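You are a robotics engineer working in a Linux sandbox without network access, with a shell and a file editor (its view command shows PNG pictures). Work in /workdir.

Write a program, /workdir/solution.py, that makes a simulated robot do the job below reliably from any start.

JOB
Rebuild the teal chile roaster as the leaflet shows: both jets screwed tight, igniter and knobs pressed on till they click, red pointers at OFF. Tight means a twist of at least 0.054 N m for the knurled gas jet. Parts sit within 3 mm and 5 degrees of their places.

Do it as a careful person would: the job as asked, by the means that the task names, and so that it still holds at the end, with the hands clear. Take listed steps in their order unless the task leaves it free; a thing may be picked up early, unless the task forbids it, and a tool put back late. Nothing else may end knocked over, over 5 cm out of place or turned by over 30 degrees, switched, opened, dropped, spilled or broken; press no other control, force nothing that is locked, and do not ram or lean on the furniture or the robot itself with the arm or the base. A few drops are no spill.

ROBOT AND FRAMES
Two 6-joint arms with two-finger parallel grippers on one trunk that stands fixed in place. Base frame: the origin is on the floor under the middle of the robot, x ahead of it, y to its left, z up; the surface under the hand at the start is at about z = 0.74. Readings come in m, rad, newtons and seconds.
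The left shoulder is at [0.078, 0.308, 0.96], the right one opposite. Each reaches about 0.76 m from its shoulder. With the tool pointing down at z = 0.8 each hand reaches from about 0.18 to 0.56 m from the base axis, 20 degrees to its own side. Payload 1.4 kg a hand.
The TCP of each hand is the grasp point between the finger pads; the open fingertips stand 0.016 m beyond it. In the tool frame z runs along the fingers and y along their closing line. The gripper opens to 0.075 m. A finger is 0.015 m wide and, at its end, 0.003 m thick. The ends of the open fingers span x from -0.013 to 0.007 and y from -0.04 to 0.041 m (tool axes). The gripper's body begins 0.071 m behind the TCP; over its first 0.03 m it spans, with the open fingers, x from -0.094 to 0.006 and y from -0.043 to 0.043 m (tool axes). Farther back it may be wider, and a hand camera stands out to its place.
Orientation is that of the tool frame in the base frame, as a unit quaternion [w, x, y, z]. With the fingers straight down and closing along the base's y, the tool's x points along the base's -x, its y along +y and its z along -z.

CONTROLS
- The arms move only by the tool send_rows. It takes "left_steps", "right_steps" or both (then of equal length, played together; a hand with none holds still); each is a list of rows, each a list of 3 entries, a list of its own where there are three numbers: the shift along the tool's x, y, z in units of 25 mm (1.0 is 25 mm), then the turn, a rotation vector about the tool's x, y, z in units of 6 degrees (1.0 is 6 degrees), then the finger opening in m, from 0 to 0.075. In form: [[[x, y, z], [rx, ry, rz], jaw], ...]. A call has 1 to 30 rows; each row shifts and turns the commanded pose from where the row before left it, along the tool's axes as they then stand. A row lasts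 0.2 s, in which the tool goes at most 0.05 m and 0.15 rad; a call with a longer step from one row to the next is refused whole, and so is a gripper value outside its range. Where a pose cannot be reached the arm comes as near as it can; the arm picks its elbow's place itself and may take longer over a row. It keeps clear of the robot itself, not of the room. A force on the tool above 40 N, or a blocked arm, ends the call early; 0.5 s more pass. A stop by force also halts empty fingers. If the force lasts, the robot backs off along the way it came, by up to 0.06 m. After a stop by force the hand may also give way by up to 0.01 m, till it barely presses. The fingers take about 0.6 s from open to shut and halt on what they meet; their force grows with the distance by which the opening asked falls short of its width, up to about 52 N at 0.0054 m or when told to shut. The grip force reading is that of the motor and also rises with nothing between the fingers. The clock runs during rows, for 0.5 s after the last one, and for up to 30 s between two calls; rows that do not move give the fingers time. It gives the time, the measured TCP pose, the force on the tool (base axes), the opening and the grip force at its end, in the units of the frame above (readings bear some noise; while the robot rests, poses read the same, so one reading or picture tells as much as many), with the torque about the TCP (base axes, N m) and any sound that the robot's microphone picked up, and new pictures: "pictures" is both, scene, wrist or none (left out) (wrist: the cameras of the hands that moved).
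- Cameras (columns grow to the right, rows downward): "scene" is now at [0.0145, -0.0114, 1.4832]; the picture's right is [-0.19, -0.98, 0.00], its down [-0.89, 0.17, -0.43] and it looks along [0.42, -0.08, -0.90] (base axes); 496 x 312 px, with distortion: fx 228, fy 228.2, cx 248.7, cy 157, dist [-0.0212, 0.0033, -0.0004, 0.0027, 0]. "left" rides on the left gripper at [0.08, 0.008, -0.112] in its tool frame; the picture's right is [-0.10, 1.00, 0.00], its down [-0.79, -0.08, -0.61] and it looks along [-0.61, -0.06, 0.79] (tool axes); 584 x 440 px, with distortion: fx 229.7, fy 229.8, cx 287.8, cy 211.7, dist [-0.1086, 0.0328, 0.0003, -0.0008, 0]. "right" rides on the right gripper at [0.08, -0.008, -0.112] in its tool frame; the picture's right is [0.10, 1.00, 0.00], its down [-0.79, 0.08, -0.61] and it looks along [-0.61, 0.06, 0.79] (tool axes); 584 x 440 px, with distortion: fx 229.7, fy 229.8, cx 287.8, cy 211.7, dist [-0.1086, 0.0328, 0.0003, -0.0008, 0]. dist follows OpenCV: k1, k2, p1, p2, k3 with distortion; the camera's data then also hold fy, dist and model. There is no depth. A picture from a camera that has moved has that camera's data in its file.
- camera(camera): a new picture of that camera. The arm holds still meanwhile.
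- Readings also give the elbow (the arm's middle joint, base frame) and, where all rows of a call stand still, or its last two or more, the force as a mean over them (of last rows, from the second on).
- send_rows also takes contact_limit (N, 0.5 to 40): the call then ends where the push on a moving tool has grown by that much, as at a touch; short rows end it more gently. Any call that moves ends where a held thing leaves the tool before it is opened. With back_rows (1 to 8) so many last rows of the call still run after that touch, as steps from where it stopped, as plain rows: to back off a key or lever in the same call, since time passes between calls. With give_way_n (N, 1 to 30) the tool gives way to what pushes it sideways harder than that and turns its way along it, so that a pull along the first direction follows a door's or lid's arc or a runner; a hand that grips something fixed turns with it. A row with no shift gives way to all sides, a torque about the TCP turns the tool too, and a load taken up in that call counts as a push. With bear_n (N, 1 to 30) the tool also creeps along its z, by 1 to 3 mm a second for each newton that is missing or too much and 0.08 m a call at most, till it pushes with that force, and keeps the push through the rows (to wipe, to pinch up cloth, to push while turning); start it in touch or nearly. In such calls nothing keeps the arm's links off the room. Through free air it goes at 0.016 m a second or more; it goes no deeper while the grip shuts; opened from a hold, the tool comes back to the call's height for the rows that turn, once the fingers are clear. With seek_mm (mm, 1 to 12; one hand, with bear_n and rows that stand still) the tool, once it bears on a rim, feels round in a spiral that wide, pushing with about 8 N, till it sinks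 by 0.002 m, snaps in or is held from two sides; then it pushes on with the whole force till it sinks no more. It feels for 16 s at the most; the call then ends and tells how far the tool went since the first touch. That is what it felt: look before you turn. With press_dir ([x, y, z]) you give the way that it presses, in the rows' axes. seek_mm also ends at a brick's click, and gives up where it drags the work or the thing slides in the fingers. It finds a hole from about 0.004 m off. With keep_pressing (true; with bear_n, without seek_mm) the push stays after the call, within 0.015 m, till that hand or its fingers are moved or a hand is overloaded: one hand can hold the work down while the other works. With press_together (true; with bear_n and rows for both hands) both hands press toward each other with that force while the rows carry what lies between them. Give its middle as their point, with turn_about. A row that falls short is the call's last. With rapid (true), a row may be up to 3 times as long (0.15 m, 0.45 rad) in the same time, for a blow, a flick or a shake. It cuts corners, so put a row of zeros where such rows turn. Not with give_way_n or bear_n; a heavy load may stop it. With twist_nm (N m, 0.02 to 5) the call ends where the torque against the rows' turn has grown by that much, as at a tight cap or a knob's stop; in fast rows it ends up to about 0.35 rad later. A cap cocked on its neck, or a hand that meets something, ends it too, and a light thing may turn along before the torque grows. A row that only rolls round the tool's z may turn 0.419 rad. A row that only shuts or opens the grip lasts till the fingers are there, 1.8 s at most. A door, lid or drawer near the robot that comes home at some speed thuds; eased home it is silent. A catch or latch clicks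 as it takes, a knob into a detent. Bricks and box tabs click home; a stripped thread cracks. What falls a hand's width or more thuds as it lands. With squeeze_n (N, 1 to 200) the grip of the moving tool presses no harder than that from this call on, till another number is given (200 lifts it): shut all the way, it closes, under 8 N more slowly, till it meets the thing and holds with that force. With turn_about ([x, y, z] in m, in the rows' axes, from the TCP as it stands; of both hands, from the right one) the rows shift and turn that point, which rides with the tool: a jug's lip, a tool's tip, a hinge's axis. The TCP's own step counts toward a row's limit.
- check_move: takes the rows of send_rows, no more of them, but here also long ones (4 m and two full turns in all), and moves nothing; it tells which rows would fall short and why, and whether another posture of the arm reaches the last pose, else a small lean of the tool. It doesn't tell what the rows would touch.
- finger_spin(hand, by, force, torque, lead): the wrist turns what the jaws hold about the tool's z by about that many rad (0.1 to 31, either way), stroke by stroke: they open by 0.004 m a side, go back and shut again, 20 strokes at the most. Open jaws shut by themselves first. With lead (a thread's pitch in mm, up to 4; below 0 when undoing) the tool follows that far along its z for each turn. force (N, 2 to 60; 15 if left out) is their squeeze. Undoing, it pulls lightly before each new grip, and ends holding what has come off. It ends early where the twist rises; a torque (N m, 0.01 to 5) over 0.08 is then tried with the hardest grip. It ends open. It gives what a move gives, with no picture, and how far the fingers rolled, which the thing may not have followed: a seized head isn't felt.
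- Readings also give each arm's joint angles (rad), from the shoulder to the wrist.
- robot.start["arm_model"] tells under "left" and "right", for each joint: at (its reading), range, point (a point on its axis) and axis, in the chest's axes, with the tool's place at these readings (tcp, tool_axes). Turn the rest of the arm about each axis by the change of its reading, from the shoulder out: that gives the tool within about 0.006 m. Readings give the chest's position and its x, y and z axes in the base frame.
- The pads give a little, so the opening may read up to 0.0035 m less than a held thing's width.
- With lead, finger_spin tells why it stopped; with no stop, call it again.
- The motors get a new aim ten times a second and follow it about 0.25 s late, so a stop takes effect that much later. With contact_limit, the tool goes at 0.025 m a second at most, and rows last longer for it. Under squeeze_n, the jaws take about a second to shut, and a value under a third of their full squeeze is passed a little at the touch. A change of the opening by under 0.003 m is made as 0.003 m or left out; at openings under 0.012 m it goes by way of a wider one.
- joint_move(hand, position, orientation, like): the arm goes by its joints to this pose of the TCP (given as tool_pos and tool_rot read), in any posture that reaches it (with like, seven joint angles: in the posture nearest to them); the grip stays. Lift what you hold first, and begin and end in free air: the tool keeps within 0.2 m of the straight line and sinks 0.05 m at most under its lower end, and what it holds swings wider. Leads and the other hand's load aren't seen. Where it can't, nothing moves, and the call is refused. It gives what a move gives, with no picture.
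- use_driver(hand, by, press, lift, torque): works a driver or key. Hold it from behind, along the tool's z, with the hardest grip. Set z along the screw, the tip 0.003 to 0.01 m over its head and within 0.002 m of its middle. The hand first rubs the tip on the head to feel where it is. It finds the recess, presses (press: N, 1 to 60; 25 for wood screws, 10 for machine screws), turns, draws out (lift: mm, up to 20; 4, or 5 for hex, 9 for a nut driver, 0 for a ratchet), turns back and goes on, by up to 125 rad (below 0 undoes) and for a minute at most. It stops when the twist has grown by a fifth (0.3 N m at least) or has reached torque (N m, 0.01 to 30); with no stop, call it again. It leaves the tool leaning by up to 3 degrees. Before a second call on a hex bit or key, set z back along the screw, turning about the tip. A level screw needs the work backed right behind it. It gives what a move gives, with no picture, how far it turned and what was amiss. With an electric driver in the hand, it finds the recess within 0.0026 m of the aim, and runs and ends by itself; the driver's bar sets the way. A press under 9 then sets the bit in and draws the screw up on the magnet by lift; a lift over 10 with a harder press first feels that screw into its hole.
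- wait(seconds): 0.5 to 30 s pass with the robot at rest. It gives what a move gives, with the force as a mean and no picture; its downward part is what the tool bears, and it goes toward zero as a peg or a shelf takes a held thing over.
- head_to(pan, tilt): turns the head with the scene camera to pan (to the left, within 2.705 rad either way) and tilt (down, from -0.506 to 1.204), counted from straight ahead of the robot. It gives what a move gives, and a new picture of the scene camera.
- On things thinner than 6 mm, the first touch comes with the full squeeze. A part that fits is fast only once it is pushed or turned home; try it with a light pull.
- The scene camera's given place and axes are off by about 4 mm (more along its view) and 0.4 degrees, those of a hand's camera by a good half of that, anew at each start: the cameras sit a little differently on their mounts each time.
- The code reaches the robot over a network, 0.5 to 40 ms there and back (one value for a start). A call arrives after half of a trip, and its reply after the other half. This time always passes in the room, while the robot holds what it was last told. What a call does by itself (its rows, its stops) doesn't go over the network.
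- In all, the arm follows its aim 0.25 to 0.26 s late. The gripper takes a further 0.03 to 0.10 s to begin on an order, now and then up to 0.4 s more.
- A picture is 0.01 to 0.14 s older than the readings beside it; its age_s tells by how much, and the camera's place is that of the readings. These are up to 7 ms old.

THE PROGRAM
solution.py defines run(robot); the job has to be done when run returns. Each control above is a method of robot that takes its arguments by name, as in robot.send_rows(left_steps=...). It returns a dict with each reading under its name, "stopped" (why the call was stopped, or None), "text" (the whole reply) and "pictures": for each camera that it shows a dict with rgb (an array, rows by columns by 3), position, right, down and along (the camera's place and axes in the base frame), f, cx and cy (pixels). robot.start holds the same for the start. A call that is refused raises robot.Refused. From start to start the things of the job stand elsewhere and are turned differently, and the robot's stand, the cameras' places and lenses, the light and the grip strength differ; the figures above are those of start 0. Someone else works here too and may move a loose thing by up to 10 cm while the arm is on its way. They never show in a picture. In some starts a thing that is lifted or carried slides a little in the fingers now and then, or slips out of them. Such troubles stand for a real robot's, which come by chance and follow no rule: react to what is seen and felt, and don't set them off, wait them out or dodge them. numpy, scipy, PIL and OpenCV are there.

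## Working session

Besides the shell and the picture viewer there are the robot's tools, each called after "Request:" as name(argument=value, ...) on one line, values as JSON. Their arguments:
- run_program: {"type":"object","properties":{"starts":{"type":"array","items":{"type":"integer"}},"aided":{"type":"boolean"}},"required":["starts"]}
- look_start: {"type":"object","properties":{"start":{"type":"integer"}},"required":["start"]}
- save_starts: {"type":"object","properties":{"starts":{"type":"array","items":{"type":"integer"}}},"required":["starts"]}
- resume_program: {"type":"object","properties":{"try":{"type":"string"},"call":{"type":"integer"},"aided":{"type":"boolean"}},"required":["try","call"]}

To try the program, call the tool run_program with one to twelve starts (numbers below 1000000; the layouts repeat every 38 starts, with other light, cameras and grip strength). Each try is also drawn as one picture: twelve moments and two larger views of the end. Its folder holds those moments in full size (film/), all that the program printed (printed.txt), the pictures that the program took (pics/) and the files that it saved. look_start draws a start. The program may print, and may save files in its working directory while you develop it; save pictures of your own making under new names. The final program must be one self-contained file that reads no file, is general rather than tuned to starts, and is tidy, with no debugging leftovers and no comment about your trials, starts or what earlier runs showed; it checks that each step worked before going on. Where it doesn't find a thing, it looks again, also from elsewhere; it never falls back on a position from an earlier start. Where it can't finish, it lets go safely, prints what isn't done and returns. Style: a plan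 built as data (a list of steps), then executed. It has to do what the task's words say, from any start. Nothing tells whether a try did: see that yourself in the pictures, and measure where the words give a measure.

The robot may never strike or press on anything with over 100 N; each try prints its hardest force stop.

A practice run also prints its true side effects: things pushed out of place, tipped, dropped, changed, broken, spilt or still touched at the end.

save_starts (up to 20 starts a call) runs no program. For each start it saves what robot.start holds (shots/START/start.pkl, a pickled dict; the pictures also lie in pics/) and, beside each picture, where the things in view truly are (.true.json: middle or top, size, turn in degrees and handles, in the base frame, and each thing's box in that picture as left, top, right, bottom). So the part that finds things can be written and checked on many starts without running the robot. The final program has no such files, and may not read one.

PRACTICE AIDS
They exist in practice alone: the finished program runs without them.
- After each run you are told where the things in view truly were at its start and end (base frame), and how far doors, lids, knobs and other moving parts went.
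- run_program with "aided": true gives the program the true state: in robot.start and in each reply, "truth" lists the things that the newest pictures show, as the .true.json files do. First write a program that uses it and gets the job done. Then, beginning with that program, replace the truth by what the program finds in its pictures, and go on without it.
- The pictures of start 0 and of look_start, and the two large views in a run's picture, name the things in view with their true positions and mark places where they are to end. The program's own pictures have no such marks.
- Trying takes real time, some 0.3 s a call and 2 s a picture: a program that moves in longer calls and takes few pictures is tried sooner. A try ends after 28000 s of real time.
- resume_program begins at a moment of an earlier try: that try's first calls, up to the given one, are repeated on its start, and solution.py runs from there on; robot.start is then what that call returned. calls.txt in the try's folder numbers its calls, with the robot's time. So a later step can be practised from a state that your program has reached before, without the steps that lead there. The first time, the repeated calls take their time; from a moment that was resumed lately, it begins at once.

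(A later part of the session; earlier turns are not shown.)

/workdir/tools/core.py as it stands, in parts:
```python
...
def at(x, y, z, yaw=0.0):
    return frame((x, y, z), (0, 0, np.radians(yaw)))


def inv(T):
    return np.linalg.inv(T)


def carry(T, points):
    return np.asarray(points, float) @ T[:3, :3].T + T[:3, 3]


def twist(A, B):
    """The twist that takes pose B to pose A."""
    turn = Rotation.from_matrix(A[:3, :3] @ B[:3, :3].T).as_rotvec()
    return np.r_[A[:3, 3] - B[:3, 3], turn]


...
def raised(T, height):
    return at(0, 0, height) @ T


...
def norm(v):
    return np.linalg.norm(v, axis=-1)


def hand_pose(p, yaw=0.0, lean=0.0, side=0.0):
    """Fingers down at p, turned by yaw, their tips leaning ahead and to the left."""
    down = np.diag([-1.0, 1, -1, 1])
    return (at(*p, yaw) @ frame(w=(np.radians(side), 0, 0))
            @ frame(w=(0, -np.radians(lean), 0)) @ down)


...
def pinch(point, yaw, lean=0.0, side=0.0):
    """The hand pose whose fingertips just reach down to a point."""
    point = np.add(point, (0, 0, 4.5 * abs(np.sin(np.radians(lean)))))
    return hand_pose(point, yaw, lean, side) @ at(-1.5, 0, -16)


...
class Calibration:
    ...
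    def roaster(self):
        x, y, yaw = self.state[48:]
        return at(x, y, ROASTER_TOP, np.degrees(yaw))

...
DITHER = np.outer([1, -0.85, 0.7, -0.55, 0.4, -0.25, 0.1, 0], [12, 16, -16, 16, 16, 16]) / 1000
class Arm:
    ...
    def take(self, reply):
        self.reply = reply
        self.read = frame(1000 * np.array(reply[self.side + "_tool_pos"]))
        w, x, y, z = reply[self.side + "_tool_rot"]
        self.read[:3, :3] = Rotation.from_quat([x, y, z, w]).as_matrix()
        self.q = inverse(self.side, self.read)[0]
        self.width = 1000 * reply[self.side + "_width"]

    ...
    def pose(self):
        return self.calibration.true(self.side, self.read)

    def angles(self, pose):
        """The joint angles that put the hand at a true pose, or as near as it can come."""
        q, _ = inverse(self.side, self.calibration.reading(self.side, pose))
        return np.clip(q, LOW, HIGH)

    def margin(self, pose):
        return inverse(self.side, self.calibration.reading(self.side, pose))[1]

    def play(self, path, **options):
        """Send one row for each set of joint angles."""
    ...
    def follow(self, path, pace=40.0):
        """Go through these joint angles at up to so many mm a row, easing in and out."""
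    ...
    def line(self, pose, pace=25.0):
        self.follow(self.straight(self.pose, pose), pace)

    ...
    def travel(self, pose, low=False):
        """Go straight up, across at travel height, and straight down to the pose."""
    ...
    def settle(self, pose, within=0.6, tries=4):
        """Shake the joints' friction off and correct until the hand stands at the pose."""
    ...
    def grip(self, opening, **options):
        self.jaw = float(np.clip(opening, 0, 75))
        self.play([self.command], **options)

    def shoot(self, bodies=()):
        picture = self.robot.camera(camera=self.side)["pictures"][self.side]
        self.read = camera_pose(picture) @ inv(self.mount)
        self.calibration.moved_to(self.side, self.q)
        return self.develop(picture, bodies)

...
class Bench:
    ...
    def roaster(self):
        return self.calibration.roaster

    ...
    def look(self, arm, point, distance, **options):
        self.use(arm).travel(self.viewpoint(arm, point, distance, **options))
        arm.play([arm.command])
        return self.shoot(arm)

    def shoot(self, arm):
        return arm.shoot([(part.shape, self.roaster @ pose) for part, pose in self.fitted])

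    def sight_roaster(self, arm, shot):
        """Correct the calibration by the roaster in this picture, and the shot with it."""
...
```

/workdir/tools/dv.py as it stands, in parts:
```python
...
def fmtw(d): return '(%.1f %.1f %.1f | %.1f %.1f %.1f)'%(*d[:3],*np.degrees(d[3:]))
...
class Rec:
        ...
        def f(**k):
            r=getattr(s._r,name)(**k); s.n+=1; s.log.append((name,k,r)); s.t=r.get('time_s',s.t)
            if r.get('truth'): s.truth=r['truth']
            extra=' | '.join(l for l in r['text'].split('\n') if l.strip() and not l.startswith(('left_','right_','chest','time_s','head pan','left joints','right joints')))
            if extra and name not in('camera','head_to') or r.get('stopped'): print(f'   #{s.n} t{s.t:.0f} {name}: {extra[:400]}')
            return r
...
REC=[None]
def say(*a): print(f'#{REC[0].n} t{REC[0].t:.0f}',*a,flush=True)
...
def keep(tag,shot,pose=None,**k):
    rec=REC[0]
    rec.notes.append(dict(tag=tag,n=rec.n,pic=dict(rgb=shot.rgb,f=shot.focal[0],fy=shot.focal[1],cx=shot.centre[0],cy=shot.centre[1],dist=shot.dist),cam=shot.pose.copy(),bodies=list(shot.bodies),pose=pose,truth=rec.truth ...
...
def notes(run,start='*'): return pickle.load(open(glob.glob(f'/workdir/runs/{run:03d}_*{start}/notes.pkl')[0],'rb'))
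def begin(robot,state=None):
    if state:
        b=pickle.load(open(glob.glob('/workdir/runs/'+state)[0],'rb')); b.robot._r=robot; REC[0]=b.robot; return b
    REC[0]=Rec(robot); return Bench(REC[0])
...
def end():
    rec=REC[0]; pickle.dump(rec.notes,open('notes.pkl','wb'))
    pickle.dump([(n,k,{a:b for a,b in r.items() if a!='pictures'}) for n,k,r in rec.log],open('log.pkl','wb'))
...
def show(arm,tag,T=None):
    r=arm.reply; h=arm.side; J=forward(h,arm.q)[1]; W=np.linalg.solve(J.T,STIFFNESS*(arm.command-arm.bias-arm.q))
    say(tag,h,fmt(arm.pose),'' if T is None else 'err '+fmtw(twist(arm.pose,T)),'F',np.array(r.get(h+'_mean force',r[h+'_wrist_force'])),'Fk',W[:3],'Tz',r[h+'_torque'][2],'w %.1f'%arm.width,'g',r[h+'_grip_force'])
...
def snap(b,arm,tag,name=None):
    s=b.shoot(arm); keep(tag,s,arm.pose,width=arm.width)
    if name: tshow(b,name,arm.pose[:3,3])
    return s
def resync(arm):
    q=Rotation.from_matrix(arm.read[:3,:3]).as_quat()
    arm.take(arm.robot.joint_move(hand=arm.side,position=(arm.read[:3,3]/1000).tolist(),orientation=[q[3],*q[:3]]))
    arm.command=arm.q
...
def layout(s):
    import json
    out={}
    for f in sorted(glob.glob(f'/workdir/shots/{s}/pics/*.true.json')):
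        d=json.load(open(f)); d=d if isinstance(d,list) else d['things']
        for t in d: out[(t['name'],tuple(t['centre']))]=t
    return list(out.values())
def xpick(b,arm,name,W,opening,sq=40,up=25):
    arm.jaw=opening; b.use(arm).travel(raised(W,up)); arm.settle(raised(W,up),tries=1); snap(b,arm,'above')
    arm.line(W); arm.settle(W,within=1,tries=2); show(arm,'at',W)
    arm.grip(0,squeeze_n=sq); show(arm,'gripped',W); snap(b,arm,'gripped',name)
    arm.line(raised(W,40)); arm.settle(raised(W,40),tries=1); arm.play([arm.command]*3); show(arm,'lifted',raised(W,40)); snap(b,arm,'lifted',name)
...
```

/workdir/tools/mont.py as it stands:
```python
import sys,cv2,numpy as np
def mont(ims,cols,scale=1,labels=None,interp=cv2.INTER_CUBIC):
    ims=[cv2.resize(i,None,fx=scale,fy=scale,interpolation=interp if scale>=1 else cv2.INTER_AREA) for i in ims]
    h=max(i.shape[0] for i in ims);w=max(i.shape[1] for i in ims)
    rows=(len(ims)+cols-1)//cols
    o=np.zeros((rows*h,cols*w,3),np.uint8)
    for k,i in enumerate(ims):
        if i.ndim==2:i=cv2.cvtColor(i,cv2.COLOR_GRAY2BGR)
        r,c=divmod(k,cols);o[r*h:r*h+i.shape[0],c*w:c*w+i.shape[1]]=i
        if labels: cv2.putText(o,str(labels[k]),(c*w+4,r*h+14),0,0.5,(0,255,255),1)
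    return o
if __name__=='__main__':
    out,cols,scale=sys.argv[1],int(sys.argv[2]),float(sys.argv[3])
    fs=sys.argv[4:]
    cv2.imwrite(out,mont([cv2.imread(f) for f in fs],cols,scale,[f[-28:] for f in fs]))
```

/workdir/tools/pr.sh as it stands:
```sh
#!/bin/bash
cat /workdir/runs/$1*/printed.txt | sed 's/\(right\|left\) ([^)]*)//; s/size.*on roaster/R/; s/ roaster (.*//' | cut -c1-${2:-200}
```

View /workdir/v/a.png

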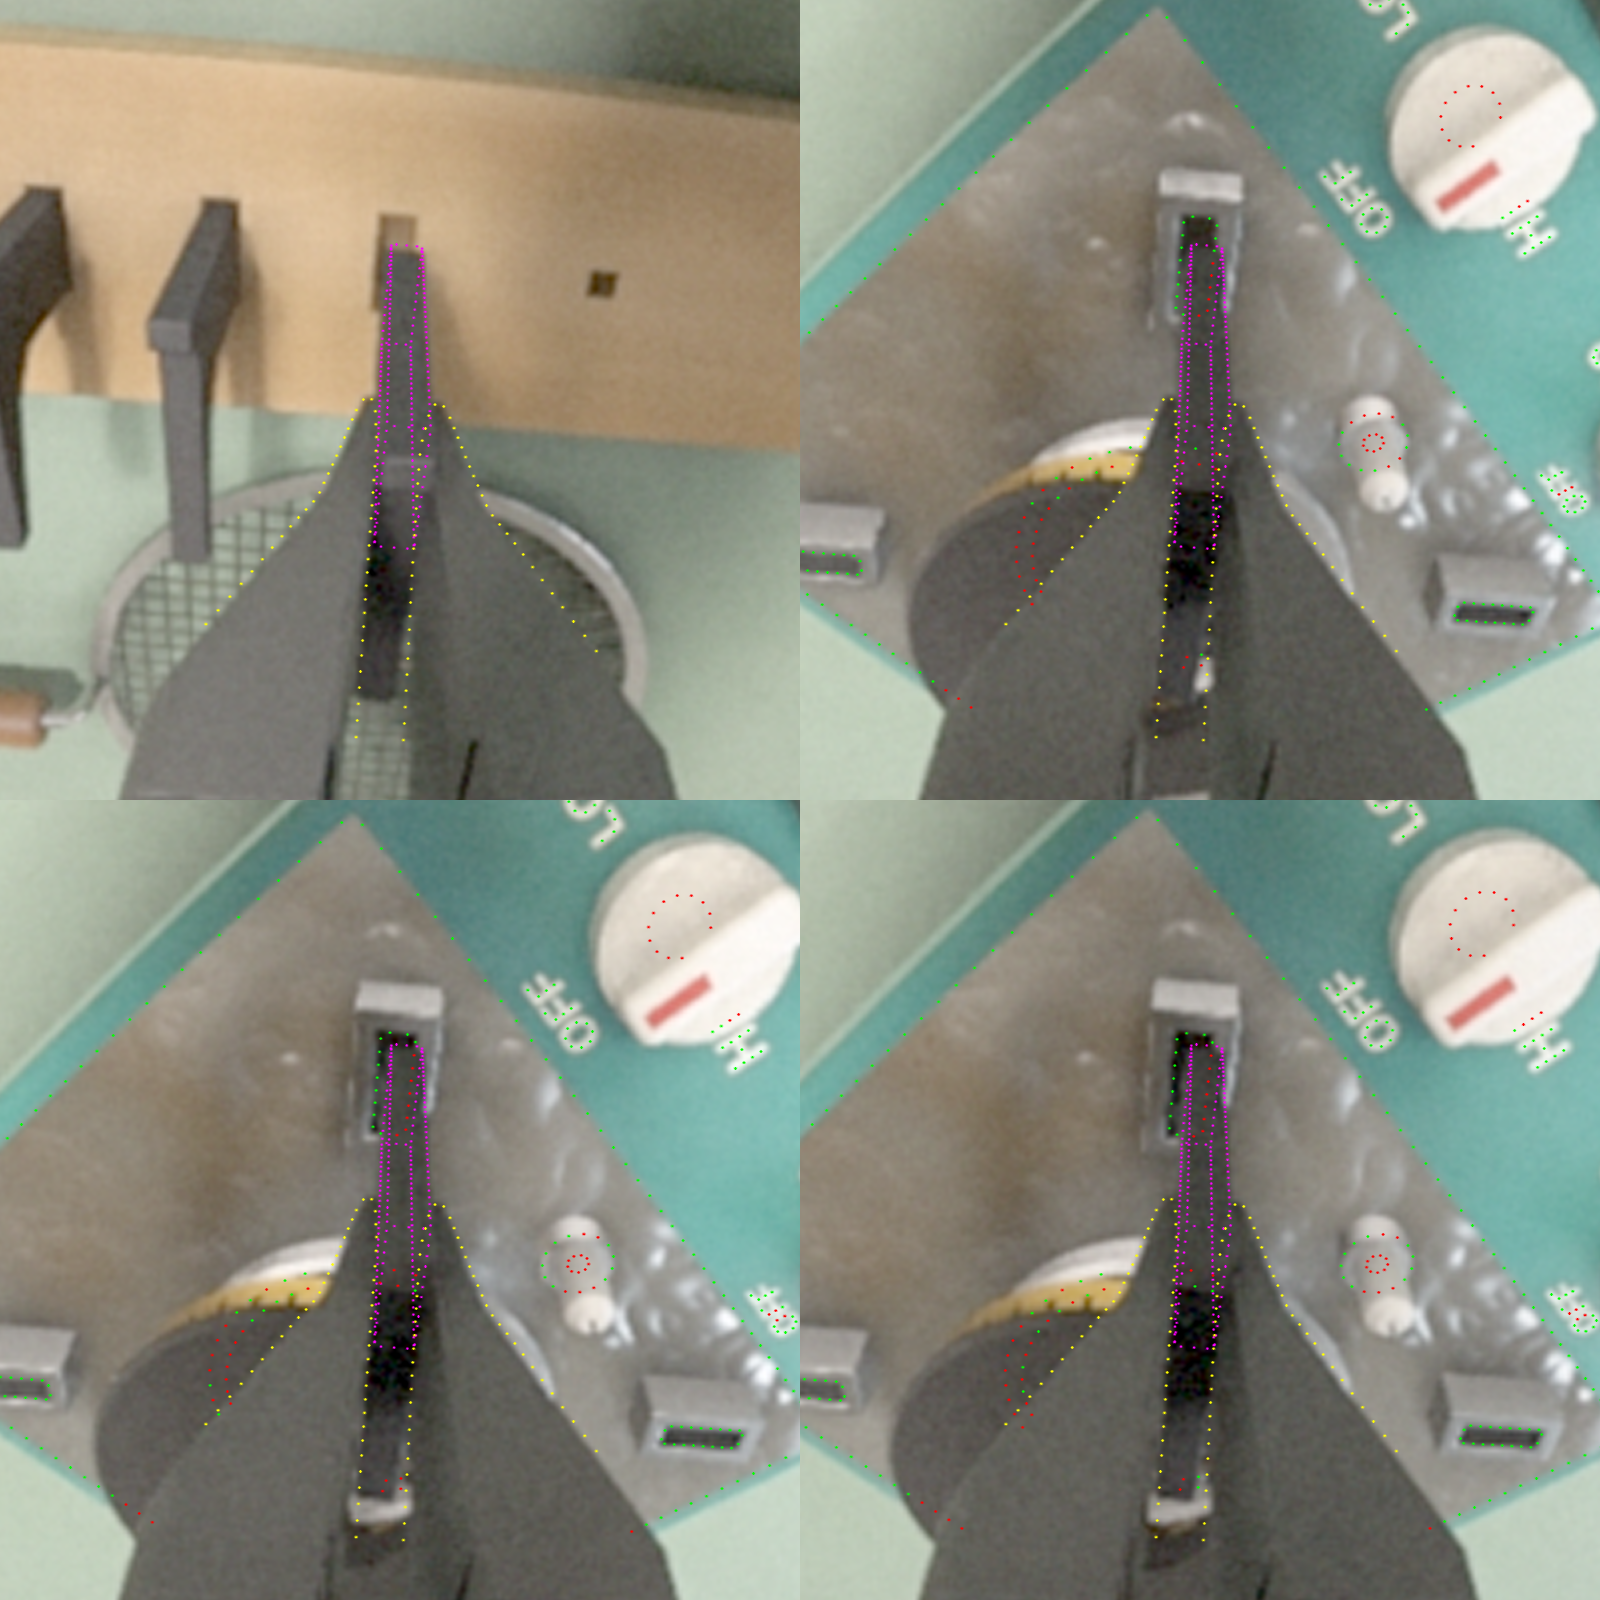

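```bash
cd /workdir; grep -l seek_mm runs/*/solution.py; grep -h -i "seek\|felt\|spiral" runs/*/printed.txt | cut -c1-330 | head -12; cat runs/029_start2/calls.txt | sed -n '630,655p' | cut -c1-150
```

```text
630 1000.4 s camera
631 1004.6 s send_rows
632 1007.3 s send_rows
633 1009.4 s send_rows
634 1009.4 s camera
635 1010.8 s send_rows
636 1012.9 s send_rows
637 1014.2 s send_rows
638 1014.2 s camera
639 1015.5 s send_rows
640 1017.6 s send_rows
641 1018.8 s send_rows
642 1018.8 s camera
643 1021.5 s send_rows
644 1023.6 s send_rows
645 1025.7 s send_rows
646 1025.7 s camera
647 1026.9 s send_rows
648 1029.0 s send_rows
649 1031.1 s send_rows
650 1031.1 s camera
651 1033.3 s send_rows
652 1035.4 s send_rows
653 1037.5 s send_rows
654 1037.5 s camera
655 1038.8 s send_rows
```

```bash
cd /workdir; cat > solution.py <<'E'
import sys; sys.path.insert(0,'/workdir/tools')
from dv import *
def run(robot):
    b=begin(robot,'024*/state524.pkl'); L,R=b.arms; rb=REC[0]; arm=R
    try:
        name='pan support'; G=pinch((0,0,50),0,0)
        S=lambda a:at(0,0,0,a)@at(101.65,0,0,180)
        X=at(470,-274,746,1)@at(-19.5,0,0)
        xpick(b,R,name,X@G,24,200,up=35)
        P=lambda z,d:b.roaster@S(225)@at(*d,z)@G
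        foot=lambda:(inv(b.roaster@S(225))@arm.pose@inv(G))[:3,3]
        arm.travel(P(32,(0,0))); arm.settle(P(32,(0,0)),tries=2); b.sight_roaster(arm,b.shoot(arm))
        def hover(d):
            arm.line(P(21,d))
            for k in range(5):
                arm.settle(P(21,d),tries=1)
                if k<2: b.sight_roaster(arm,b.shoot(arm))
                say('foot',foot())
                if k>0 and norm(foot()[:2]-d)<0.4: break
        for d in((0,0),(0,1),(1.5,0),(0,-1.5)):
            hover(d)
            for z in(17,13,9,4,-2):
                arm.play(arm.angles(P(z,d))+arm.bias+0.6*DITHER); say('z',z,foot())
            snap(b,arm,'down',name)
            for z in(6,14,22): arm.play(arm.angles(P(z,d))+arm.bias+0.6*DITHER)
        for d in((0,2.5),(2,-2)):
            hover(d)
            arm.follow([arm.angles(P(15,d))+arm.bias])
            arm.take(rb.send_rows(right_steps=[[[0,0,0],[0,0,0],0]]*3,bear_n=6,seek_mm=5)); say('seek',foot()); snap(b,arm,'seek',name)
            resync(arm); say('resync',foot())
            for z in(14,22,30): arm.play(arm.angles(P(z,d))+arm.bias+0.6*DITHER); say('z',z,foot())
    finally: end()
E
```

```text
(no output)
```

Request:
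resume_program(try="024_start2", call=524, aided=true)

```text
start 2: the program ran to its end; ended at 1070 s after 112 calls; force stops 0; side effects: roaster support0 is still touched; picture: runs/030_start2/film.png
truly, at the start (base frame, m): chile roaster middle [0.573, 0.0, 0.779], turned -90.0 degrees; burner body middle [0.647, 0.221, 0.767], turned -90.0 degrees; large flame ring middle [0.647, 0.367, 0.753], turned -90.0 degrees; large flame cover middle [0.498, 0.365, 0.752], turned -90.0 degrees; small flame ring middle [0.53, 0.183, 0.753], turned -90.0 degrees; small flame cover middle [0.53, 0.255, 0.753], turned -90.0 degrees; pan support middle [0.47, -0.274, 0.784], turned -179.0 degrees; pan support middle [0.471, -0.314, 0.784], turned -179.0 degrees; pan support middle [0.472, -0.354, 0.784], turned -179.0 degrees; pan support middle [0.472, -0.394, 0.784], turned -179.0 degrees; roasting screen middle [0.622, -0.3, 0.758], turned -90.0 degrees; knurled gas jet middle [0.427, -0.175, 0.77], turned -89.0 degrees; knurled gas jet middle [0.473, -0.174, 0.77], turned -89.0 degrees; spark igniter middle [0.45, -0.225, 0.769], turned -89.0 degrees; gas knob middle [0.445, 0.187, 0.76], turned -65.0 degrees; gas knob middle [0.397, 0.273, 0.758], turned -73.0 degrees
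truly, at the end (base frame, m): chile roaster middle [0.329, 0.0, 0.779], turned -94.0 degrees; burner body middle [0.352, -0.002, 0.822], turned -93.0 degrees; large flame ring middle [0.357, -0.007, 0.834], turned -147.0 degrees; large flame cover middle [0.357, -0.008, 0.841], turned -150.0 degrees; small flame ring middle [0.53, 0.183, 0.753], turned -90.0 degrees; small flame cover middle [0.53, 0.255, 0.753], turned -90.0 degrees; pan support middle [0.292, -0.053, 0.861], turned -139.0 degrees; pan support middle [0.471, -0.314, 0.784], turned -179.0 degrees; roasting screen middle [0.622, -0.3, 0.758], turned -90.0 degrees; spark igniter middle [0.277, 0.004, 0.817], turned -66.0 degrees; gas knob middle [0.445, 0.187, 0.76], turned -65.0 degrees; gas knob middle [0.397, 0.273, 0.758], turned -73.0 degrees; mill spindle middle [0.445, 0.498, 0.838], turned -90.0 degrees; crank washer middle [0.445, 0.548, 0.778], turned -90.0 degrees; spindle block middle [0.445, 0.52, 0.758], turned -90.0 degrees; parts stand middle [0.451, -0.285, 0.751], turned -89.0 degrees
ilt 1 z [0.817, 0.895] size [0.062, 0.008, 0.077] | on roaster [-57.3 -54.5  56. ] roaster (351.9 -1.6 800.0 | yaw -4.0 tilt 0.0)
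#592 t970 roaster (351.8 -1.2 799.7 | yaw -4.0 tilt 0.1) score 0.76 n 325 (-0.3 0.1 -0.3 | -0.1 0.1 0.0)
#592 t970 foot [-0.4 -0.2 20.7]
#594 t972 roaster (351.5 -0.9 799.8 | yaw -3.9 tilt 0.1) score 0.79 n 323 (-0.5 0.3 -0.2 | -0.1 0.0 0.1)
#594 t972 foot [-1.3 -1.  20.3]
#595 t974 foot [ 0.1 -0.8 21. ]
#596 t976 foot [ 0.5 -2.2 20.8]
#597 t979 foot [-0.2 -1.6 22.2]
#598 t981 z 17 [ 0.1 -0.6 17.4]
#599 t983 z 13 [-0.6 -1.1 13.8]
#600 t985 z 9 [-0.4 -1.4  9.8]
#601 t987 z 4 [-0.1 -1.1  5.2]
#602 t989 z -2 [ 0.5 -0.2  4.5]
#603 t989    truth pan support [290. -54. 839.] yaw -139.0 tilt 0 z [0.801, 0.878] size [0.062, 0.008, 0.077] | on roaster [-58.1 -56.6  39. ] roaster (351.9 -1.6 800.0 | yaw -4.0 tilt 0.0)
#609 t999 roaster (352.2 -1.1 799.8 | yaw -4.0 tilt 0.1) score 0.77 n 331 (0.3 0.0 -0.2 | -0.1 0.1 0.0)
#609 t999 foot [ 0.2  4.3 21.1]
#611 t1001 roaster (351.9 -0.8 799.8 | yaw -3.9 tilt 0.1) score 0.77 n 331 (-0.1 0.4 -0.2 | -0.1 0.1 0.1)
#611 t1001 foot [-0.1  3.2 21.1]
#612 t1003 foot [ 0.1  2.9 20.9]
#613 t1005 foot [-0.8  2.6 21.3]
#614 t1007 foot [-0.   2.5 21.3]
   #616 t1026 send_rows: the right tool went since the first touch: [-0.0013, 0.0025, 0.0]
#616 t1026 seek [ 2.2  5.6 20.3]
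#617 t1026    truth pan support [288. -48. 855.] yaw -139.0 tilt 2 z [0.816, 0.894] size [0.062, 0.008, 0.077] | on roaster [-60.6 -50.7  55. ] roaster (351.9 -1.6 800.0 | yaw -4.0 tilt 0.0)
#618 t1026 resync [ 1.6  4.  21.3]
#619 t1029 z 14 [ 1.9  2.8 20.9]
#620 t1031 z 22 [-3.2  2.8 21.2]
#621 t1033 z 30 [-3.9  2.5 29.2]
#624 t1036 roaster (352.0 -1.0 799.5 | yaw -4.0 tilt 0.1) score 0.77 n 326 (0.1 0.1 -0.5 | -0.0 0.1 0.0)
#624 t1036 foot [-1.3 -1.9 21.1]
#626 t1038 roaster (352.3 -1.1 799.8 | yaw -4.0 tilt 0.1) score 0.78 n 327 (0.3 -0.1 -0.2 | -0.1 0.0 -0.0)
#626 t1038 foot [ 1.3 -1.7 21. ]
#627 t1040 foot [ 2.4 -2.5 21.2]
#628 t1042 foot [ 1.9 -1.4 21.2]
#629 t1045 foot [ 2.  -1.9 21.4]
   #631 t1063 send_rows: the right tool went since the first touch: [-0.0012, 0.0026, 0.0001]
#631 t1063 seek [ 3.9  1.2 20.3]
#632 t1063    truth pan support [292. -51. 855.] yaw -139.0 tilt 2 z [0.817, 0.894] size [0.062, 0.008, 0.077] | on roaster [-56.4 -53.5  55. ] roaster (351.9 -1.6 800.0 | yaw -4.0 tilt 0.0)
#633 t1064 resync [ 3.6 -0.5 21.4]
#634 t1066 z 14 [ 3.9 -2.  20.5]
#635 t1068 z 22 [ 1.7 -2.1 20.8]
#636 t1070 z 30 [ 1.4 -2.5 27. ]
```

```bash
cd /workdir; tools/pr.sh 030 370 | grep -v '^#[0-9]* t[0-9]*$' | head -120
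```

```text
#531 t874 at  err (-0.3 -1.3 -0.6 | -0.2 0.0 0.0) F [-2.3 -0.3 -0.3] Fk [0.6 0.2 0.2] Tz 0.02 w 24.6 g 0.0
#532 t875 gripped  err (0.5 -1.0 0.3 | -0.3 -0.1 0.0) F [-2.5 -0.4  0.1] Fk [-1.6 -0.1 -0.4] Tz 0.03 w 7.6 g 55.8
#533 t875    truth pan support [ 470. -274.  784.] yaw -179.0 tilt 0 z [0.746, 0.823] R [ 136.8 -263.5  -16. ]
#536 t880 lifted  err (-1.2 0.8 -3.7 | 0.1 0.3 0.0) F [ 0.5 -0.3 -1.7] Fk [ 0.9 -0.   0.4] Tz 0.0 w 7.6 g 55.7
#537 t880    truth pan support [ 469. -271.  820.] yaw -179.0 tilt 0 z [0.781, 0.859] R [ 135.6 -260.6   20. ]
#544 t890 foot [-0.1  0.2 21.5]
#546 t892 foot [-1.5  0.8 21.5]
#547 t894 foot [ 0.5 -0.  21.3]
#548 t896 foot [ 0.5 -0.7 20.4]
#549 t898 foot [-0.1  0.4 20.5]
#550 t901 z 17 [ 0.1 -0.3 17.7]
#551 t903 z 13 [-0.5 -0.4 13.4]
#552 t905 z 9 [-0.1 -0.1 10.8]
#553 t907 z 4 [-0.3 -0.1  4.9]
#554 t909 z -2 [0.4 0.7 5.1]
#555 t909    truth pan support [290. -54. 839.] yaw -139.0 tilt 0 z [0.801, 0.878] R [-58.1 -56.6  39. ]
#561 t919 foot [-0.   2.  22.3]
#563 t921 foot [ 0.1  1.  20.6]
#564 t923 z 17 [-0.4  0.3 17.6]
#565 t925 z 13 [ 0.2 -0.2 13.7]
#566 t927 z 9 [-0.9  0.   9.8]
#567 t929 z 4 [-0.4  0.4  5.5]
#568 t932 z -2 [0.3 0.5 4.9]
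#569 t932    truth pan support [290. -54. 839.] yaw -139.0 tilt 0 z [0.801, 0.878] R [-58.1 -56.6  39. ]
#575 t941 foot [ 1.   2.2 22.1]
#577 t943 foot [ 1.   1.6 21.1]
#578 t946 foot [ 2.1 -1.8 20.8]
#579 t948 foot [ 1.9  1.6 21.1]
#580 t950 foot [ 1.6  0.1 21.6]
#581 t952 z 17 [ 2.6  0.3 20.7]
#582 t954 z 13 [ 2.6  1.1 20.2]
#583 t956 z 9 [ 2.8  1.  20.1]
#584 t958 z 4 [ 2.8  0.5 19.9]
#585 t960 z -2 [ 2.8  0.5 19.9]
#586 t960    truth pan support [291. -52. 856.] yaw -139.0 tilt 1 z [0.817, 0.895] R [-57.3 -54.5  56. ]
#592 t970 foot [-0.4 -0.2 20.7]
#594 t972 foot [-1.3 -1.  20.3]
#595 t974 foot [ 0.1 -0.8 21. ]
#596 t976 foot [ 0.5 -2.2 20.8]
#597 t979 foot [-0.2 -1.6 22.2]
#598 t981 z 17 [ 0.1 -0.6 17.4]
#599 t983 z 13 [-0.6 -1.1 13.8]
#600 t985 z 9 [-0.4 -1.4  9.8]
#601 t987 z 4 [-0.1 -1.1  5.2]
#602 t989 z -2 [ 0.5 -0.2  4.5]
#603 t989    truth pan support [290. -54. 839.] yaw -139.0 tilt 0 z [0.801, 0.878] R [-58.1 -56.6  39. ]
#609 t999 foot [ 0.2  4.3 21.1]
#611 t1001 foot [-0.1  3.2 21.1]
#612 t1003 foot [ 0.1  2.9 20.9]
#613 t1005 foot [-0.8  2.6 21.3]
#614 t1007 foot [-0.   2.5 21.3]
   #616 t1026 send_rows: the right tool went since the first touch: [-0.0013, 0.0025, 0.0]
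#616 t1026 seek [ 2.2  5.6 20.3]
#617 t1026    truth pan support [288. -48. 855.] yaw -139.0 tilt 2 z [0.816, 0.894] R [-60.6 -50.7  55. ]
#618 t1026 resync [ 1.6  4.  21.3]
#619 t1029 z 14 [ 1.9  2.8 20.9]
#620 t1031 z 22 [-3.2  2.8 21.2]
#621 t1033 z 30 [-3.9  2.5 29.2]
#624 t1036 foot [-1.3 -1.9 21.1]
#626 t1038 foot [ 1.3 -1.7 21. ]
#627 t1040 foot [ 2.4 -2.5 21.2]
#628 t1042 foot [ 1.9 -1.4 21.2]
#629 t1045 foot [ 2.  -1.9 21.4]
   #631 t1063 send_rows: the right tool went since the first touch: [-0.0012, 0.0026, 0.0001]
#631 t1063 seek [ 3.9  1.2 20.3]
#632 t1063    truth pan support [292. -51. 855.] yaw -139.0 tilt 2 z [0.817, 0.894] R [-56.4 -53.5  55. ]
#633 t1064 resync [ 3.6 -0.5 21.4]
#634 t1066 z 14 [ 3.9 -2.  20.5]
#635 t1068 z 22 [ 1.7 -2.1 20.8]
#636 t1070 z 30 [ 1.4 -2.5 27. ]
```

```bash
cd /workdir; cat > solution.py <<'E'
import sys; sys.path.insert(0,'/workdir/tools')
from dv import *
def run(robot):
    b=begin(robot,'024*/state524.pkl'); L,R=b.arms; rb=REC[0]; arm=R
    try:
        name='roasting screen'
        for p,d in(((622,-300,750),260),((622,-390,760),180)):
            keep('view',b.look(R,np.array(p,float),d))
        W=hand_pose((622,-385,766),0,27)@at(0,0,0,90)@at(0,0,-6); say(R.margin(W),R.margin(raised(W,40)))
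        xpick(b,R,name,W,45,200)
        arm.settle(raised(W,40),tries=3); show(arm,'settled',raised(W,40)); snap(b,arm,'settled',name)
        arm.play([arm.command]*30);arm.play([arm.command]*30); snap(b,arm,'waited',name)
        arm.line(raised(W,10)); arm.settle(raised(W,3),tries=1); arm.grip(45); arm.bias*=0.3; arm.line(raised(W,60)); snap(b,arm,'back',name)
        # camera against the table
        arm.jaw=20
        for lean in(50,62,74):
            P=lambda z:hand_pose((640,-60,740+z),22,lean)@at(0,0,-16)
            say(lean,R.margin(P(20)))
            arm.travel(P(90)); arm.settle(P(90),tries=2); 
            for z in(60,45,30,20,10,0,-10,-20):
                arm.play(arm.angles(P(z))+arm.bias+0.5*DITHER); T=arm.pose; say(lean,z,'tip',carry(T,(0,0,16))-(0,0,740),'cam corner',carry(T,(95,0,-99))[2]-740,fmtw(twist(T,P(z))),arm.reply['right_wrist_force'])
                if T[2,3]-P(z)[2,3]>14 or arm.reply['right_wrist_force'][2]>12: break
            snap(b,arm,'cam'); arm.line(P(90))
    finally: end()
E
```

```text
(no output)
```

Request:
resume_program(try="024_start2", call=524, aided=true)

```text
start 2: the program ran to its end; ended at 981 s after 63 calls; force stops 0; side effects: none; picture: runs/031_start2/film.png
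truly, at the start (base frame, m): chile roaster middle [0.573, 0.0, 0.779], turned -90.0 degrees; burner body middle [0.647, 0.221, 0.767], turned -90.0 degrees; large flame ring middle [0.647, 0.367, 0.753], turned -90.0 degrees; large flame cover middle [0.498, 0.365, 0.752], turned -90.0 degrees; small flame ring middle [0.53, 0.183, 0.753], turned -90.0 degrees; small flame cover middle [0.53, 0.255, 0.753], turned -90.0 degrees; pan support middle [0.47, -0.274, 0.784], turned -179.0 degrees; pan support middle [0.471, -0.314, 0.784], turned -179.0 degrees; pan support middle [0.472, -0.354, 0.784], turned -179.0 degrees; pan support middle [0.472, -0.394, 0.784], turned -179.0 degrees; roasting screen middle [0.622, -0.3, 0.758], turned -90.0 degrees; knurled gas jet middle [0.427, -0.175, 0.77], turned -89.0 degrees; knurled gas jet middle [0.473, -0.174, 0.77], turned -89.0 degrees; spark igniter middle [0.45, -0.225, 0.769], turned -89.0 degrees; gas knob middle [0.445, 0.187, 0.76], turned -65.0 degrees; gas knob middle [0.397, 0.273, 0.758], turned -73.0 degrees
truly, at the end (base frame, m): chile roaster middle [0.329, 0.0, 0.779], turned -94.0 degrees; burner body middle [0.352, -0.002, 0.822], turned -93.0 degrees; large flame cover middle [0.356, -0.007, 0.841], turned -150.0 degrees; small flame ring middle [0.53, 0.183, 0.753], turned -90.0 degrees; small flame cover middle [0.53, 0.255, 0.753], turned -90.0 degrees; pan support middle [0.47, -0.274, 0.784], turned -179.0 degrees; roasting screen middle [0.626, -0.3, 0.758], turned -91.0 degrees; spark igniter middle [0.277, 0.004, 0.817], turned -66.0 degrees; gas knob middle [0.445, 0.187, 0.76], turned -65.0 degrees; gas knob middle [0.397, 0.273, 0.758], turned -73.0 degrees; mill spindle middle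 [0.445, 0.498, 0.838], turned -90.0 degrees; leaflet middle [0.837, -0.26, 0.873], turned -90.0 degrees; crank washer middle [0.445, 0.548, 0.778], turned -90.0 degrees; parts stand middle [0.451, -0.285, 0.751], turned -89.0 degrees; spindle block middle [0.445, 0.52, 0.758], turned -90.0 degrees; wing nut middle [0.425, 0.65, 0.749], turned 10.0 degrees
0 tilt 2 z [0.77, 0.818] size [0.272, 0.2, 0.036] | on roaster [ 290.2 -278.8   -6. ] roaster (351.9 -1.6 800.0 | yaw -4.0 tilt 0.0)
#551 t913    truth roasting screen [ 622. -300.  794.] yaw -91.0 tilt 2 z [0.77, 0.818] size [0.272, 0.2, 0.036] | on roaster [ 290.2 -278.8   -6. ] roaster (351.9 -1.6 800.0 | yaw -4.0 tilt 0.0)
#556 t919    truth roasting screen [ 626. -300.  758.] yaw -91.0 tilt 0 z [0.74, 0.776] size [0.272, 0.2, 0.036] | on roaster [ 294.2 -278.6  -42. ] roaster (351.9 -1.6 800.0 | yaw -4.0 tilt 0.0)
#556 t919 50 0.6091861476386782
#560 t930 50 60 tip [640.9 -60.   61. ] cam corner 61.35871665872071 (0.9 0.0 1.0 | 0.2 -0.3 -0.1) [1.8, 0.7, 0.4]
#561 t933 50 45 tip [641.4 -59.7  48.6] cam corner 49.64517331802085 (1.4 0.3 3.6 | 0.1 -0.0 -0.1) [-0.3, 0.0, 0.3]
#562 t935 50 30 tip [641.9 -61.   33.5] cam corner 33.92722315594119 (1.8 -0.9 3.4 | -0.1 -0.3 -0.2) [1.0, 0.0, 1.3]
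#563 t937 50 20 tip [640.8 -60.6  22.3] cam corner 22.68862748550498 (0.8 -0.5 2.2 | 0.0 -0.3 -0.1) [-1.5, -0.3, 0.3]
#564 t939 50 10 tip [641.4 -61.4  12.5] cam corner 13.481875432696938 (1.4 -1.4 2.5 | 0.2 0.0 -0.2) [2.2, 0.6, -1.7]
#565 t941 50 0 tip [641.2 -59.7   4. ] cam corner 4.336726773246141 (1.2 0.2 3.9 | 0.2 -0.2 0.1) [-10.1, -4.0, 3.2]
#566 t943 50 -10 tip [644.9 -59.5   3.7] cam corner 2.4688385269256514 (4.7 0.5 13.5 | 0.4 -0.8 -0.1) [-3.1, -1.6, 3.6]
#567 t945 50 -20 tip [649.4 -58.5   3.2] cam corner -0.7502319763204923 (9.1 1.4 22.8 | 0.8 -1.8 -0.2) [-3.9, -2.1, 6.9]
#569 t947 62 0.9648434525738605
#573 t956 62 60 tip [641.1 -60.3  63.6] cam corner 32.60513189151777 (1.0 -0.3 3.5 | 0.1 -0.4 -0.2) [-6.5, -3.4, 2.1]
#574 t958 62 45 tip [640.9 -60.4  47.6] cam corner 16.6306106161677 (0.8 -0.4 2.5 | 0.1 -0.4 -0.1) [-0.9, 0.0, 1.4]
#575 t960 62 30 tip [640.9 -59.6  34.1] cam corner 2.9690528914462675 (0.8 0.4 3.9 | 0.2 -0.4 0.0) [1.7, 0.5, 0.3]
#576 t962 62 20 tip [640.1 -60.2  22.5] cam corner -7.829541611694822 (0.1 -0.2 2.4 | 0.1 -0.1 -0.0) [1.2, 0.1, 0.4]
#577 t964 62 10 tip [645.2 -59.1  24.3] cam corner -8.321321710478173 (5.0 0.9 14.1 | 0.3 -1.0 -0.2) [-0.7, -0.8, 4.8]
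#579 t966 74 0.6851651990848903
#583 t975 74 60 tip [640.7 -60.6  62.4] cam corner 2.5055446189034 (0.7 -0.6 2.4 | 0.0 -0.1 0.1) [-2.0, -1.1, 0.2]
#584 t977 74 45 tip [644.3 -59.4  58.9] cam corner -3.786347229653529 (4.2 0.6 13.6 | 0.4 -1.2 -0.1) [-2.3, -0.5, 3.0]
#585 t979 74 30 tip [649.5 -57.4  63.2] cam corner -3.7374088640048058 (9.3 2.6 32.3 | 1.0 -2.9 -0.1) [-3.5, -1.5, 8.6]
```

```bash
cd /workdir; tools/pr.sh 031 200 | grep -v '^#[0-9]* t[0-9]*$' | head -120; python - <<'E'
import sys; sys.path.insert(0,'tools')
from dv import *
N=notes(31)
cv2.imwrite('v/a.png',mont([n['pic']['rgb'][...,::-1] for n in N[:9]],3,1,[n['tag'] for n in N[:9]]))
E
```

```text
#531 t873 0.5570481610737454 0.5230911457868472
#538 t888 at  err (0.1 0.2 -0.0 | 0.0 -0.1 0.0) F [-0.4  0.4 -0.5] Fk [ 1.4 -0.4  0. ] Tz 0.01 w 44.5 g 0.1
#539 t889 gripped  err (0.6 -0.4 0.7 | -0.0 -0.2 -0.2) F [ 5.8 -1.6 -0.8] Fk [ 1.  -0.3 -0.1] Tz -0.02 w 19.3 g 56.2
#540 t889    truth roasting screen [ 622. -300.  758.] yaw -90.0 tilt 0 z [0.74, 0.776] R [ 290.2 -278.8  -42. ]
#543 t894 lifted  err (-8.5 -4.2 -11.9 | -1.5 2.2 -0.0) F [ 1.  -0.5 -2.1] Fk [ 1.  -0.2  0.4] Tz 0.02 w 19.0 g 55.8
#544 t894    truth roasting screen [ 613. -305.  780.] yaw -91.0 tilt 5 z [0.749, 0.811] R [ 281.6 -284.4  -20. ]
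#547 t900 settled  err (0.1 0.1 -0.3 | 0.0 0.0 -0.1) F [-2.2 -0.2 -2.7] Fk [-0.  -0.   0.1] Tz 0.02 w 19.0 g 56.6
#548 t900    truth roasting screen [ 622. -300.  794.] yaw -91.0 tilt 2 z [0.77, 0.818] R [ 290.2 -278.8   -6. ]
#551 t913    truth roasting screen [ 622. -300.  794.] yaw -91.0 tilt 2 z [0.77, 0.818] R [ 290.2 -278.8   -6. ]
#556 t919    truth roasting screen [ 626. -300.  758.] yaw -91.0 tilt 0 z [0.74, 0.776] R [ 294.2 -278.6  -42. ]
#556 t919 50 0.6091861476386782
#560 t930 50 60 tip [640.9 -60.   61. ] cam corner 61.35871665872071 (0.9 0.0 1.0 | 0.2 -0.3 -0.1) [1.8, 0.7, 0.4]
#561 t933 50 45 tip [641.4 -59.7  48.6] cam corner 49.64517331802085 (1.4 0.3 3.6 | 0.1 -0.0 -0.1) [-0.3, 0.0, 0.3]
#562 t935 50 30 tip [641.9 -61.   33.5] cam corner 33.92722315594119 (1.8 -0.9 3.4 | -0.1 -0.3 -0.2) [1.0, 0.0, 1.3]
#563 t937 50 20 tip [640.8 -60.6  22.3] cam corner 22.68862748550498 (0.8 -0.5 2.2 | 0.0 -0.3 -0.1) [-1.5, -0.3, 0.3]
#564 t939 50 10 tip [641.4 -61.4  12.5] cam corner 13.481875432696938 (1.4 -1.4 2.5 | 0.2 0.0 -0.2) [2.2, 0.6, -1.7]
#565 t941 50 0 tip [641.2 -59.7   4. ] cam corner 4.336726773246141 (1.2 0.2 3.9 | 0.2 -0.2 0.1) [-10.1, -4.0, 3.2]
#566 t943 50 -10 tip [644.9 -59.5   3.7] cam corner 2.4688385269256514 (4.7 0.5 13.5 | 0.4 -0.8 -0.1) [-3.1, -1.6, 3.6]
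#567 t945 50 -20 tip [649.4 -58.5   3.2] cam corner -0.7502319763204923 (9.1 1.4 22.8 | 0.8 -1.8 -0.2) [-3.9, -2.1, 6.9]
#569 t947 62 0.9648434525738605
#573 t956 62 60 tip [641.1 -60.3  63.6] cam corner 32.60513189151777 (1.0 -0.3 3.5 | 0.1 -0.4 -0.2) [-6.5, -3.4, 2.1]
#574 t958 62 45 tip [640.9 -60.4  47.6] cam corner 16.6306106161677 (0.8 -0.4 2.5 | 0.1 -0.4 -0.1) [-0.9, 0.0, 1.4]
#575 t960 62 30 tip [640.9 -59.6  34.1] cam corner 2.9690528914462675 (0.8 0.4 3.9 | 0.2 -0.4 0.0) [1.7, 0.5, 0.3]
#576 t962 62 20 tip [640.1 -60.2  22.5] cam corner -7.829541611694822 (0.1 -0.2 2.4 | 0.1 -0.1 -0.0) [1.2, 0.1, 0.4]
#577 t964 62 10 tip [645.2 -59.1  24.3] cam corner -8.321321710478173 (5.0 0.9 14.1 | 0.3 -1.0 -0.2) [-0.7, -0.8, 4.8]
#579 t966 74 0.6851651990848903
#583 t975 74 60 tip [640.7 -60.6  62.4] cam corner 2.5055446189034 (0.7 -0.6 2.4 | 0.0 -0.1 0.1) [-2.0, -1.1, 0.2]
#584 t977 74 45 tip [644.3 -59.4  58.9] cam corner -3.786347229653529 (4.2 0.6 13.6 | 0.4 -1.2 -0.1) [-2.3, -0.5, 3.0]
#585 t979 74 30 tip [649.5 -57.4  63.2] cam corner -3.7374088640048058 (9.3 2.6 32.3 | 1.0 -2.9 -0.1) [-3.5, -1.5, 8.6]
```

View /workdir/v/a.png

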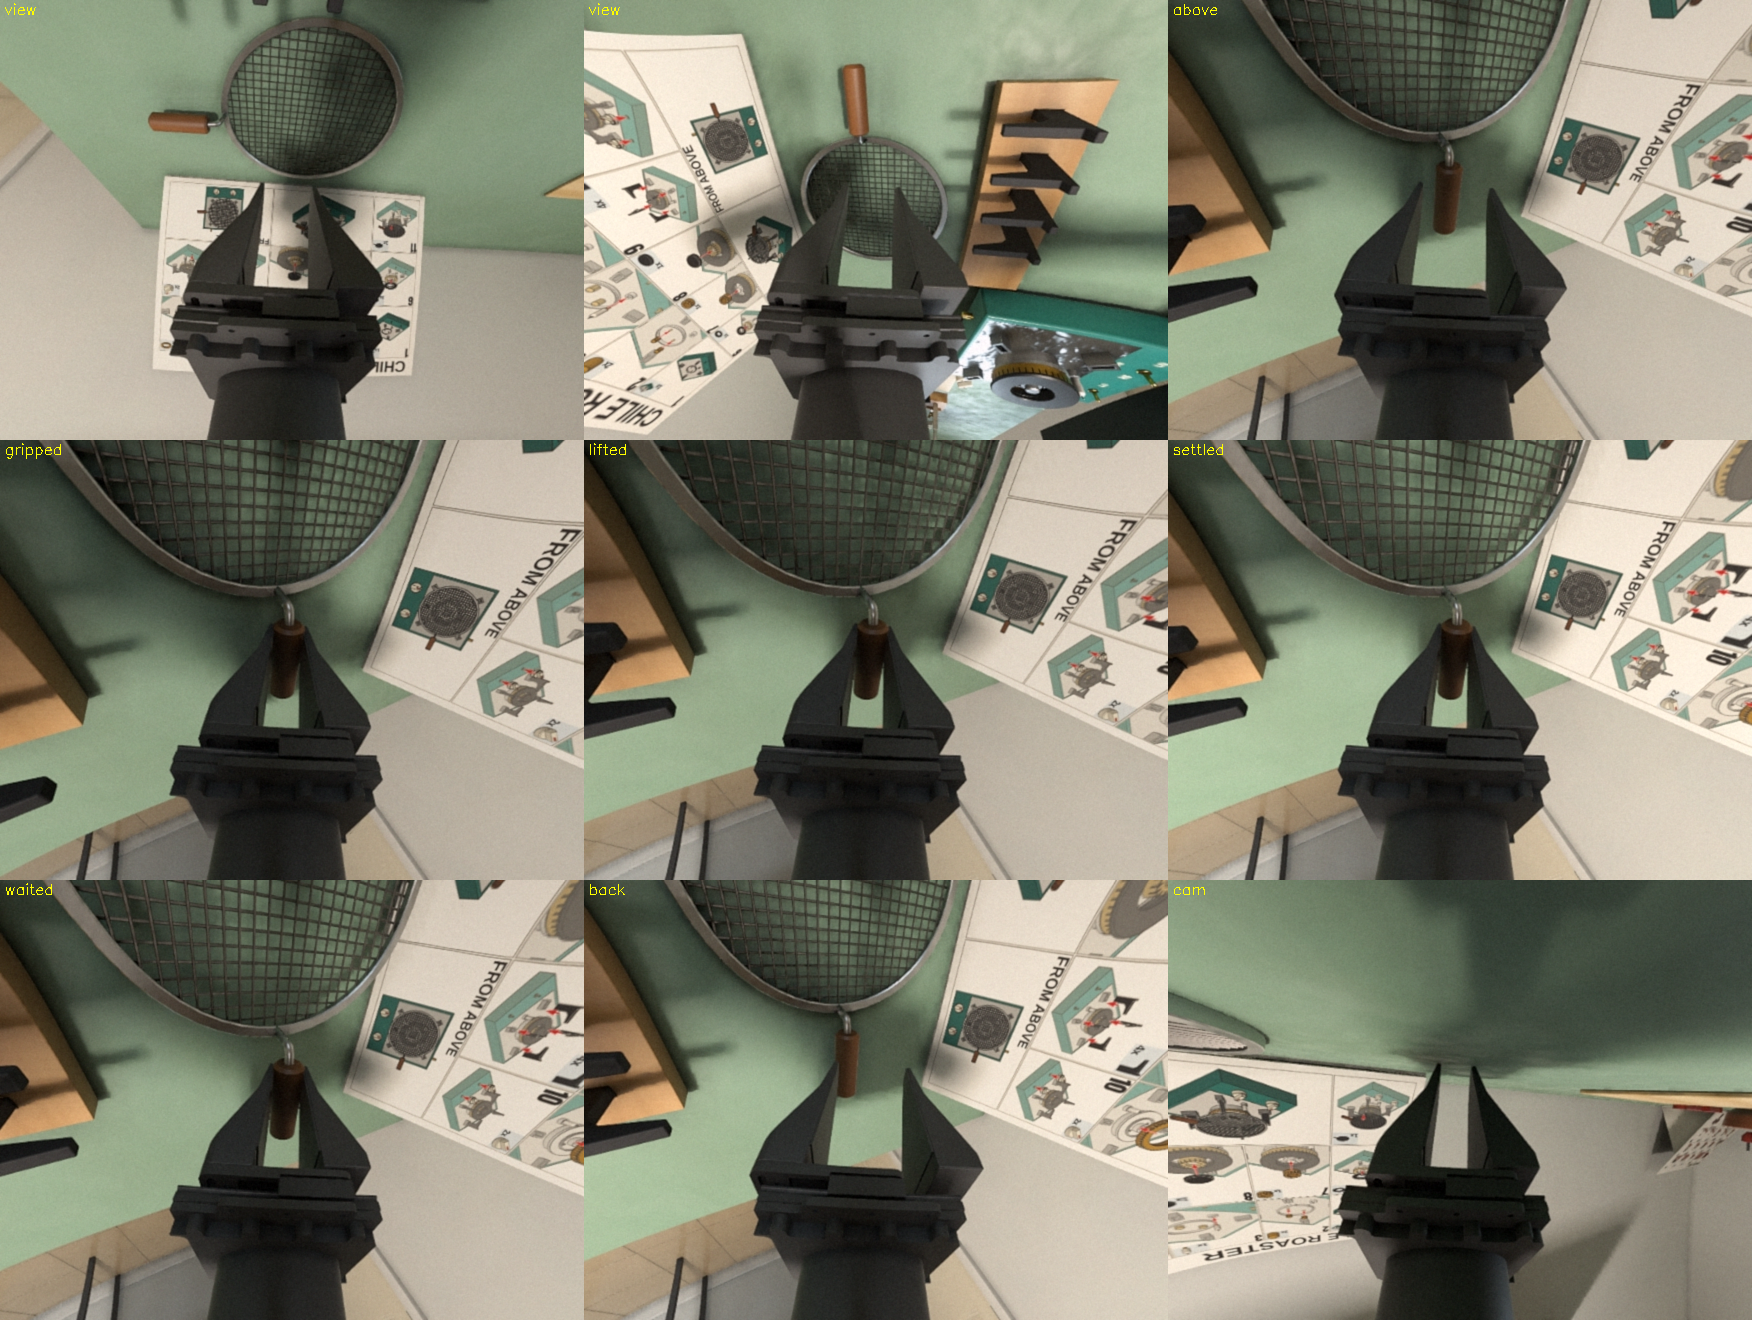

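```bash
cd /workdir; python - <<'E'
import sys; sys.path.insert(0,'tools')
from dv import *
import json
names=set()
for s in range(38):
    for t in layout(s): names.add(t['name'])
print(names)
ims=[cv2.imread(f'shots/{s}/pics/'+[f for f in os.listdir(f'shots/{s}/pics') if f.endswith('scene.png')][0]) for s in range(38)]
cv2.imwrite('v/a.png',mont(ims[:20],4,1,[str(s) for s in range(20)]))
cv2.imwrite('v/b.png',mont(ims[20:],4,1,[str(s) for s in range(20,38)]))
E
```

```text
{'pan support', 'small flame ring', 'burner body', 'large flame cover', 'roasting screen', 'crank washer', 'parts stand', 'chile roaster', 'small flame cover', 'mill spindle', 'spark igniter', 'knurled gas jet', 'large flame ring', 'gas knob'}
```

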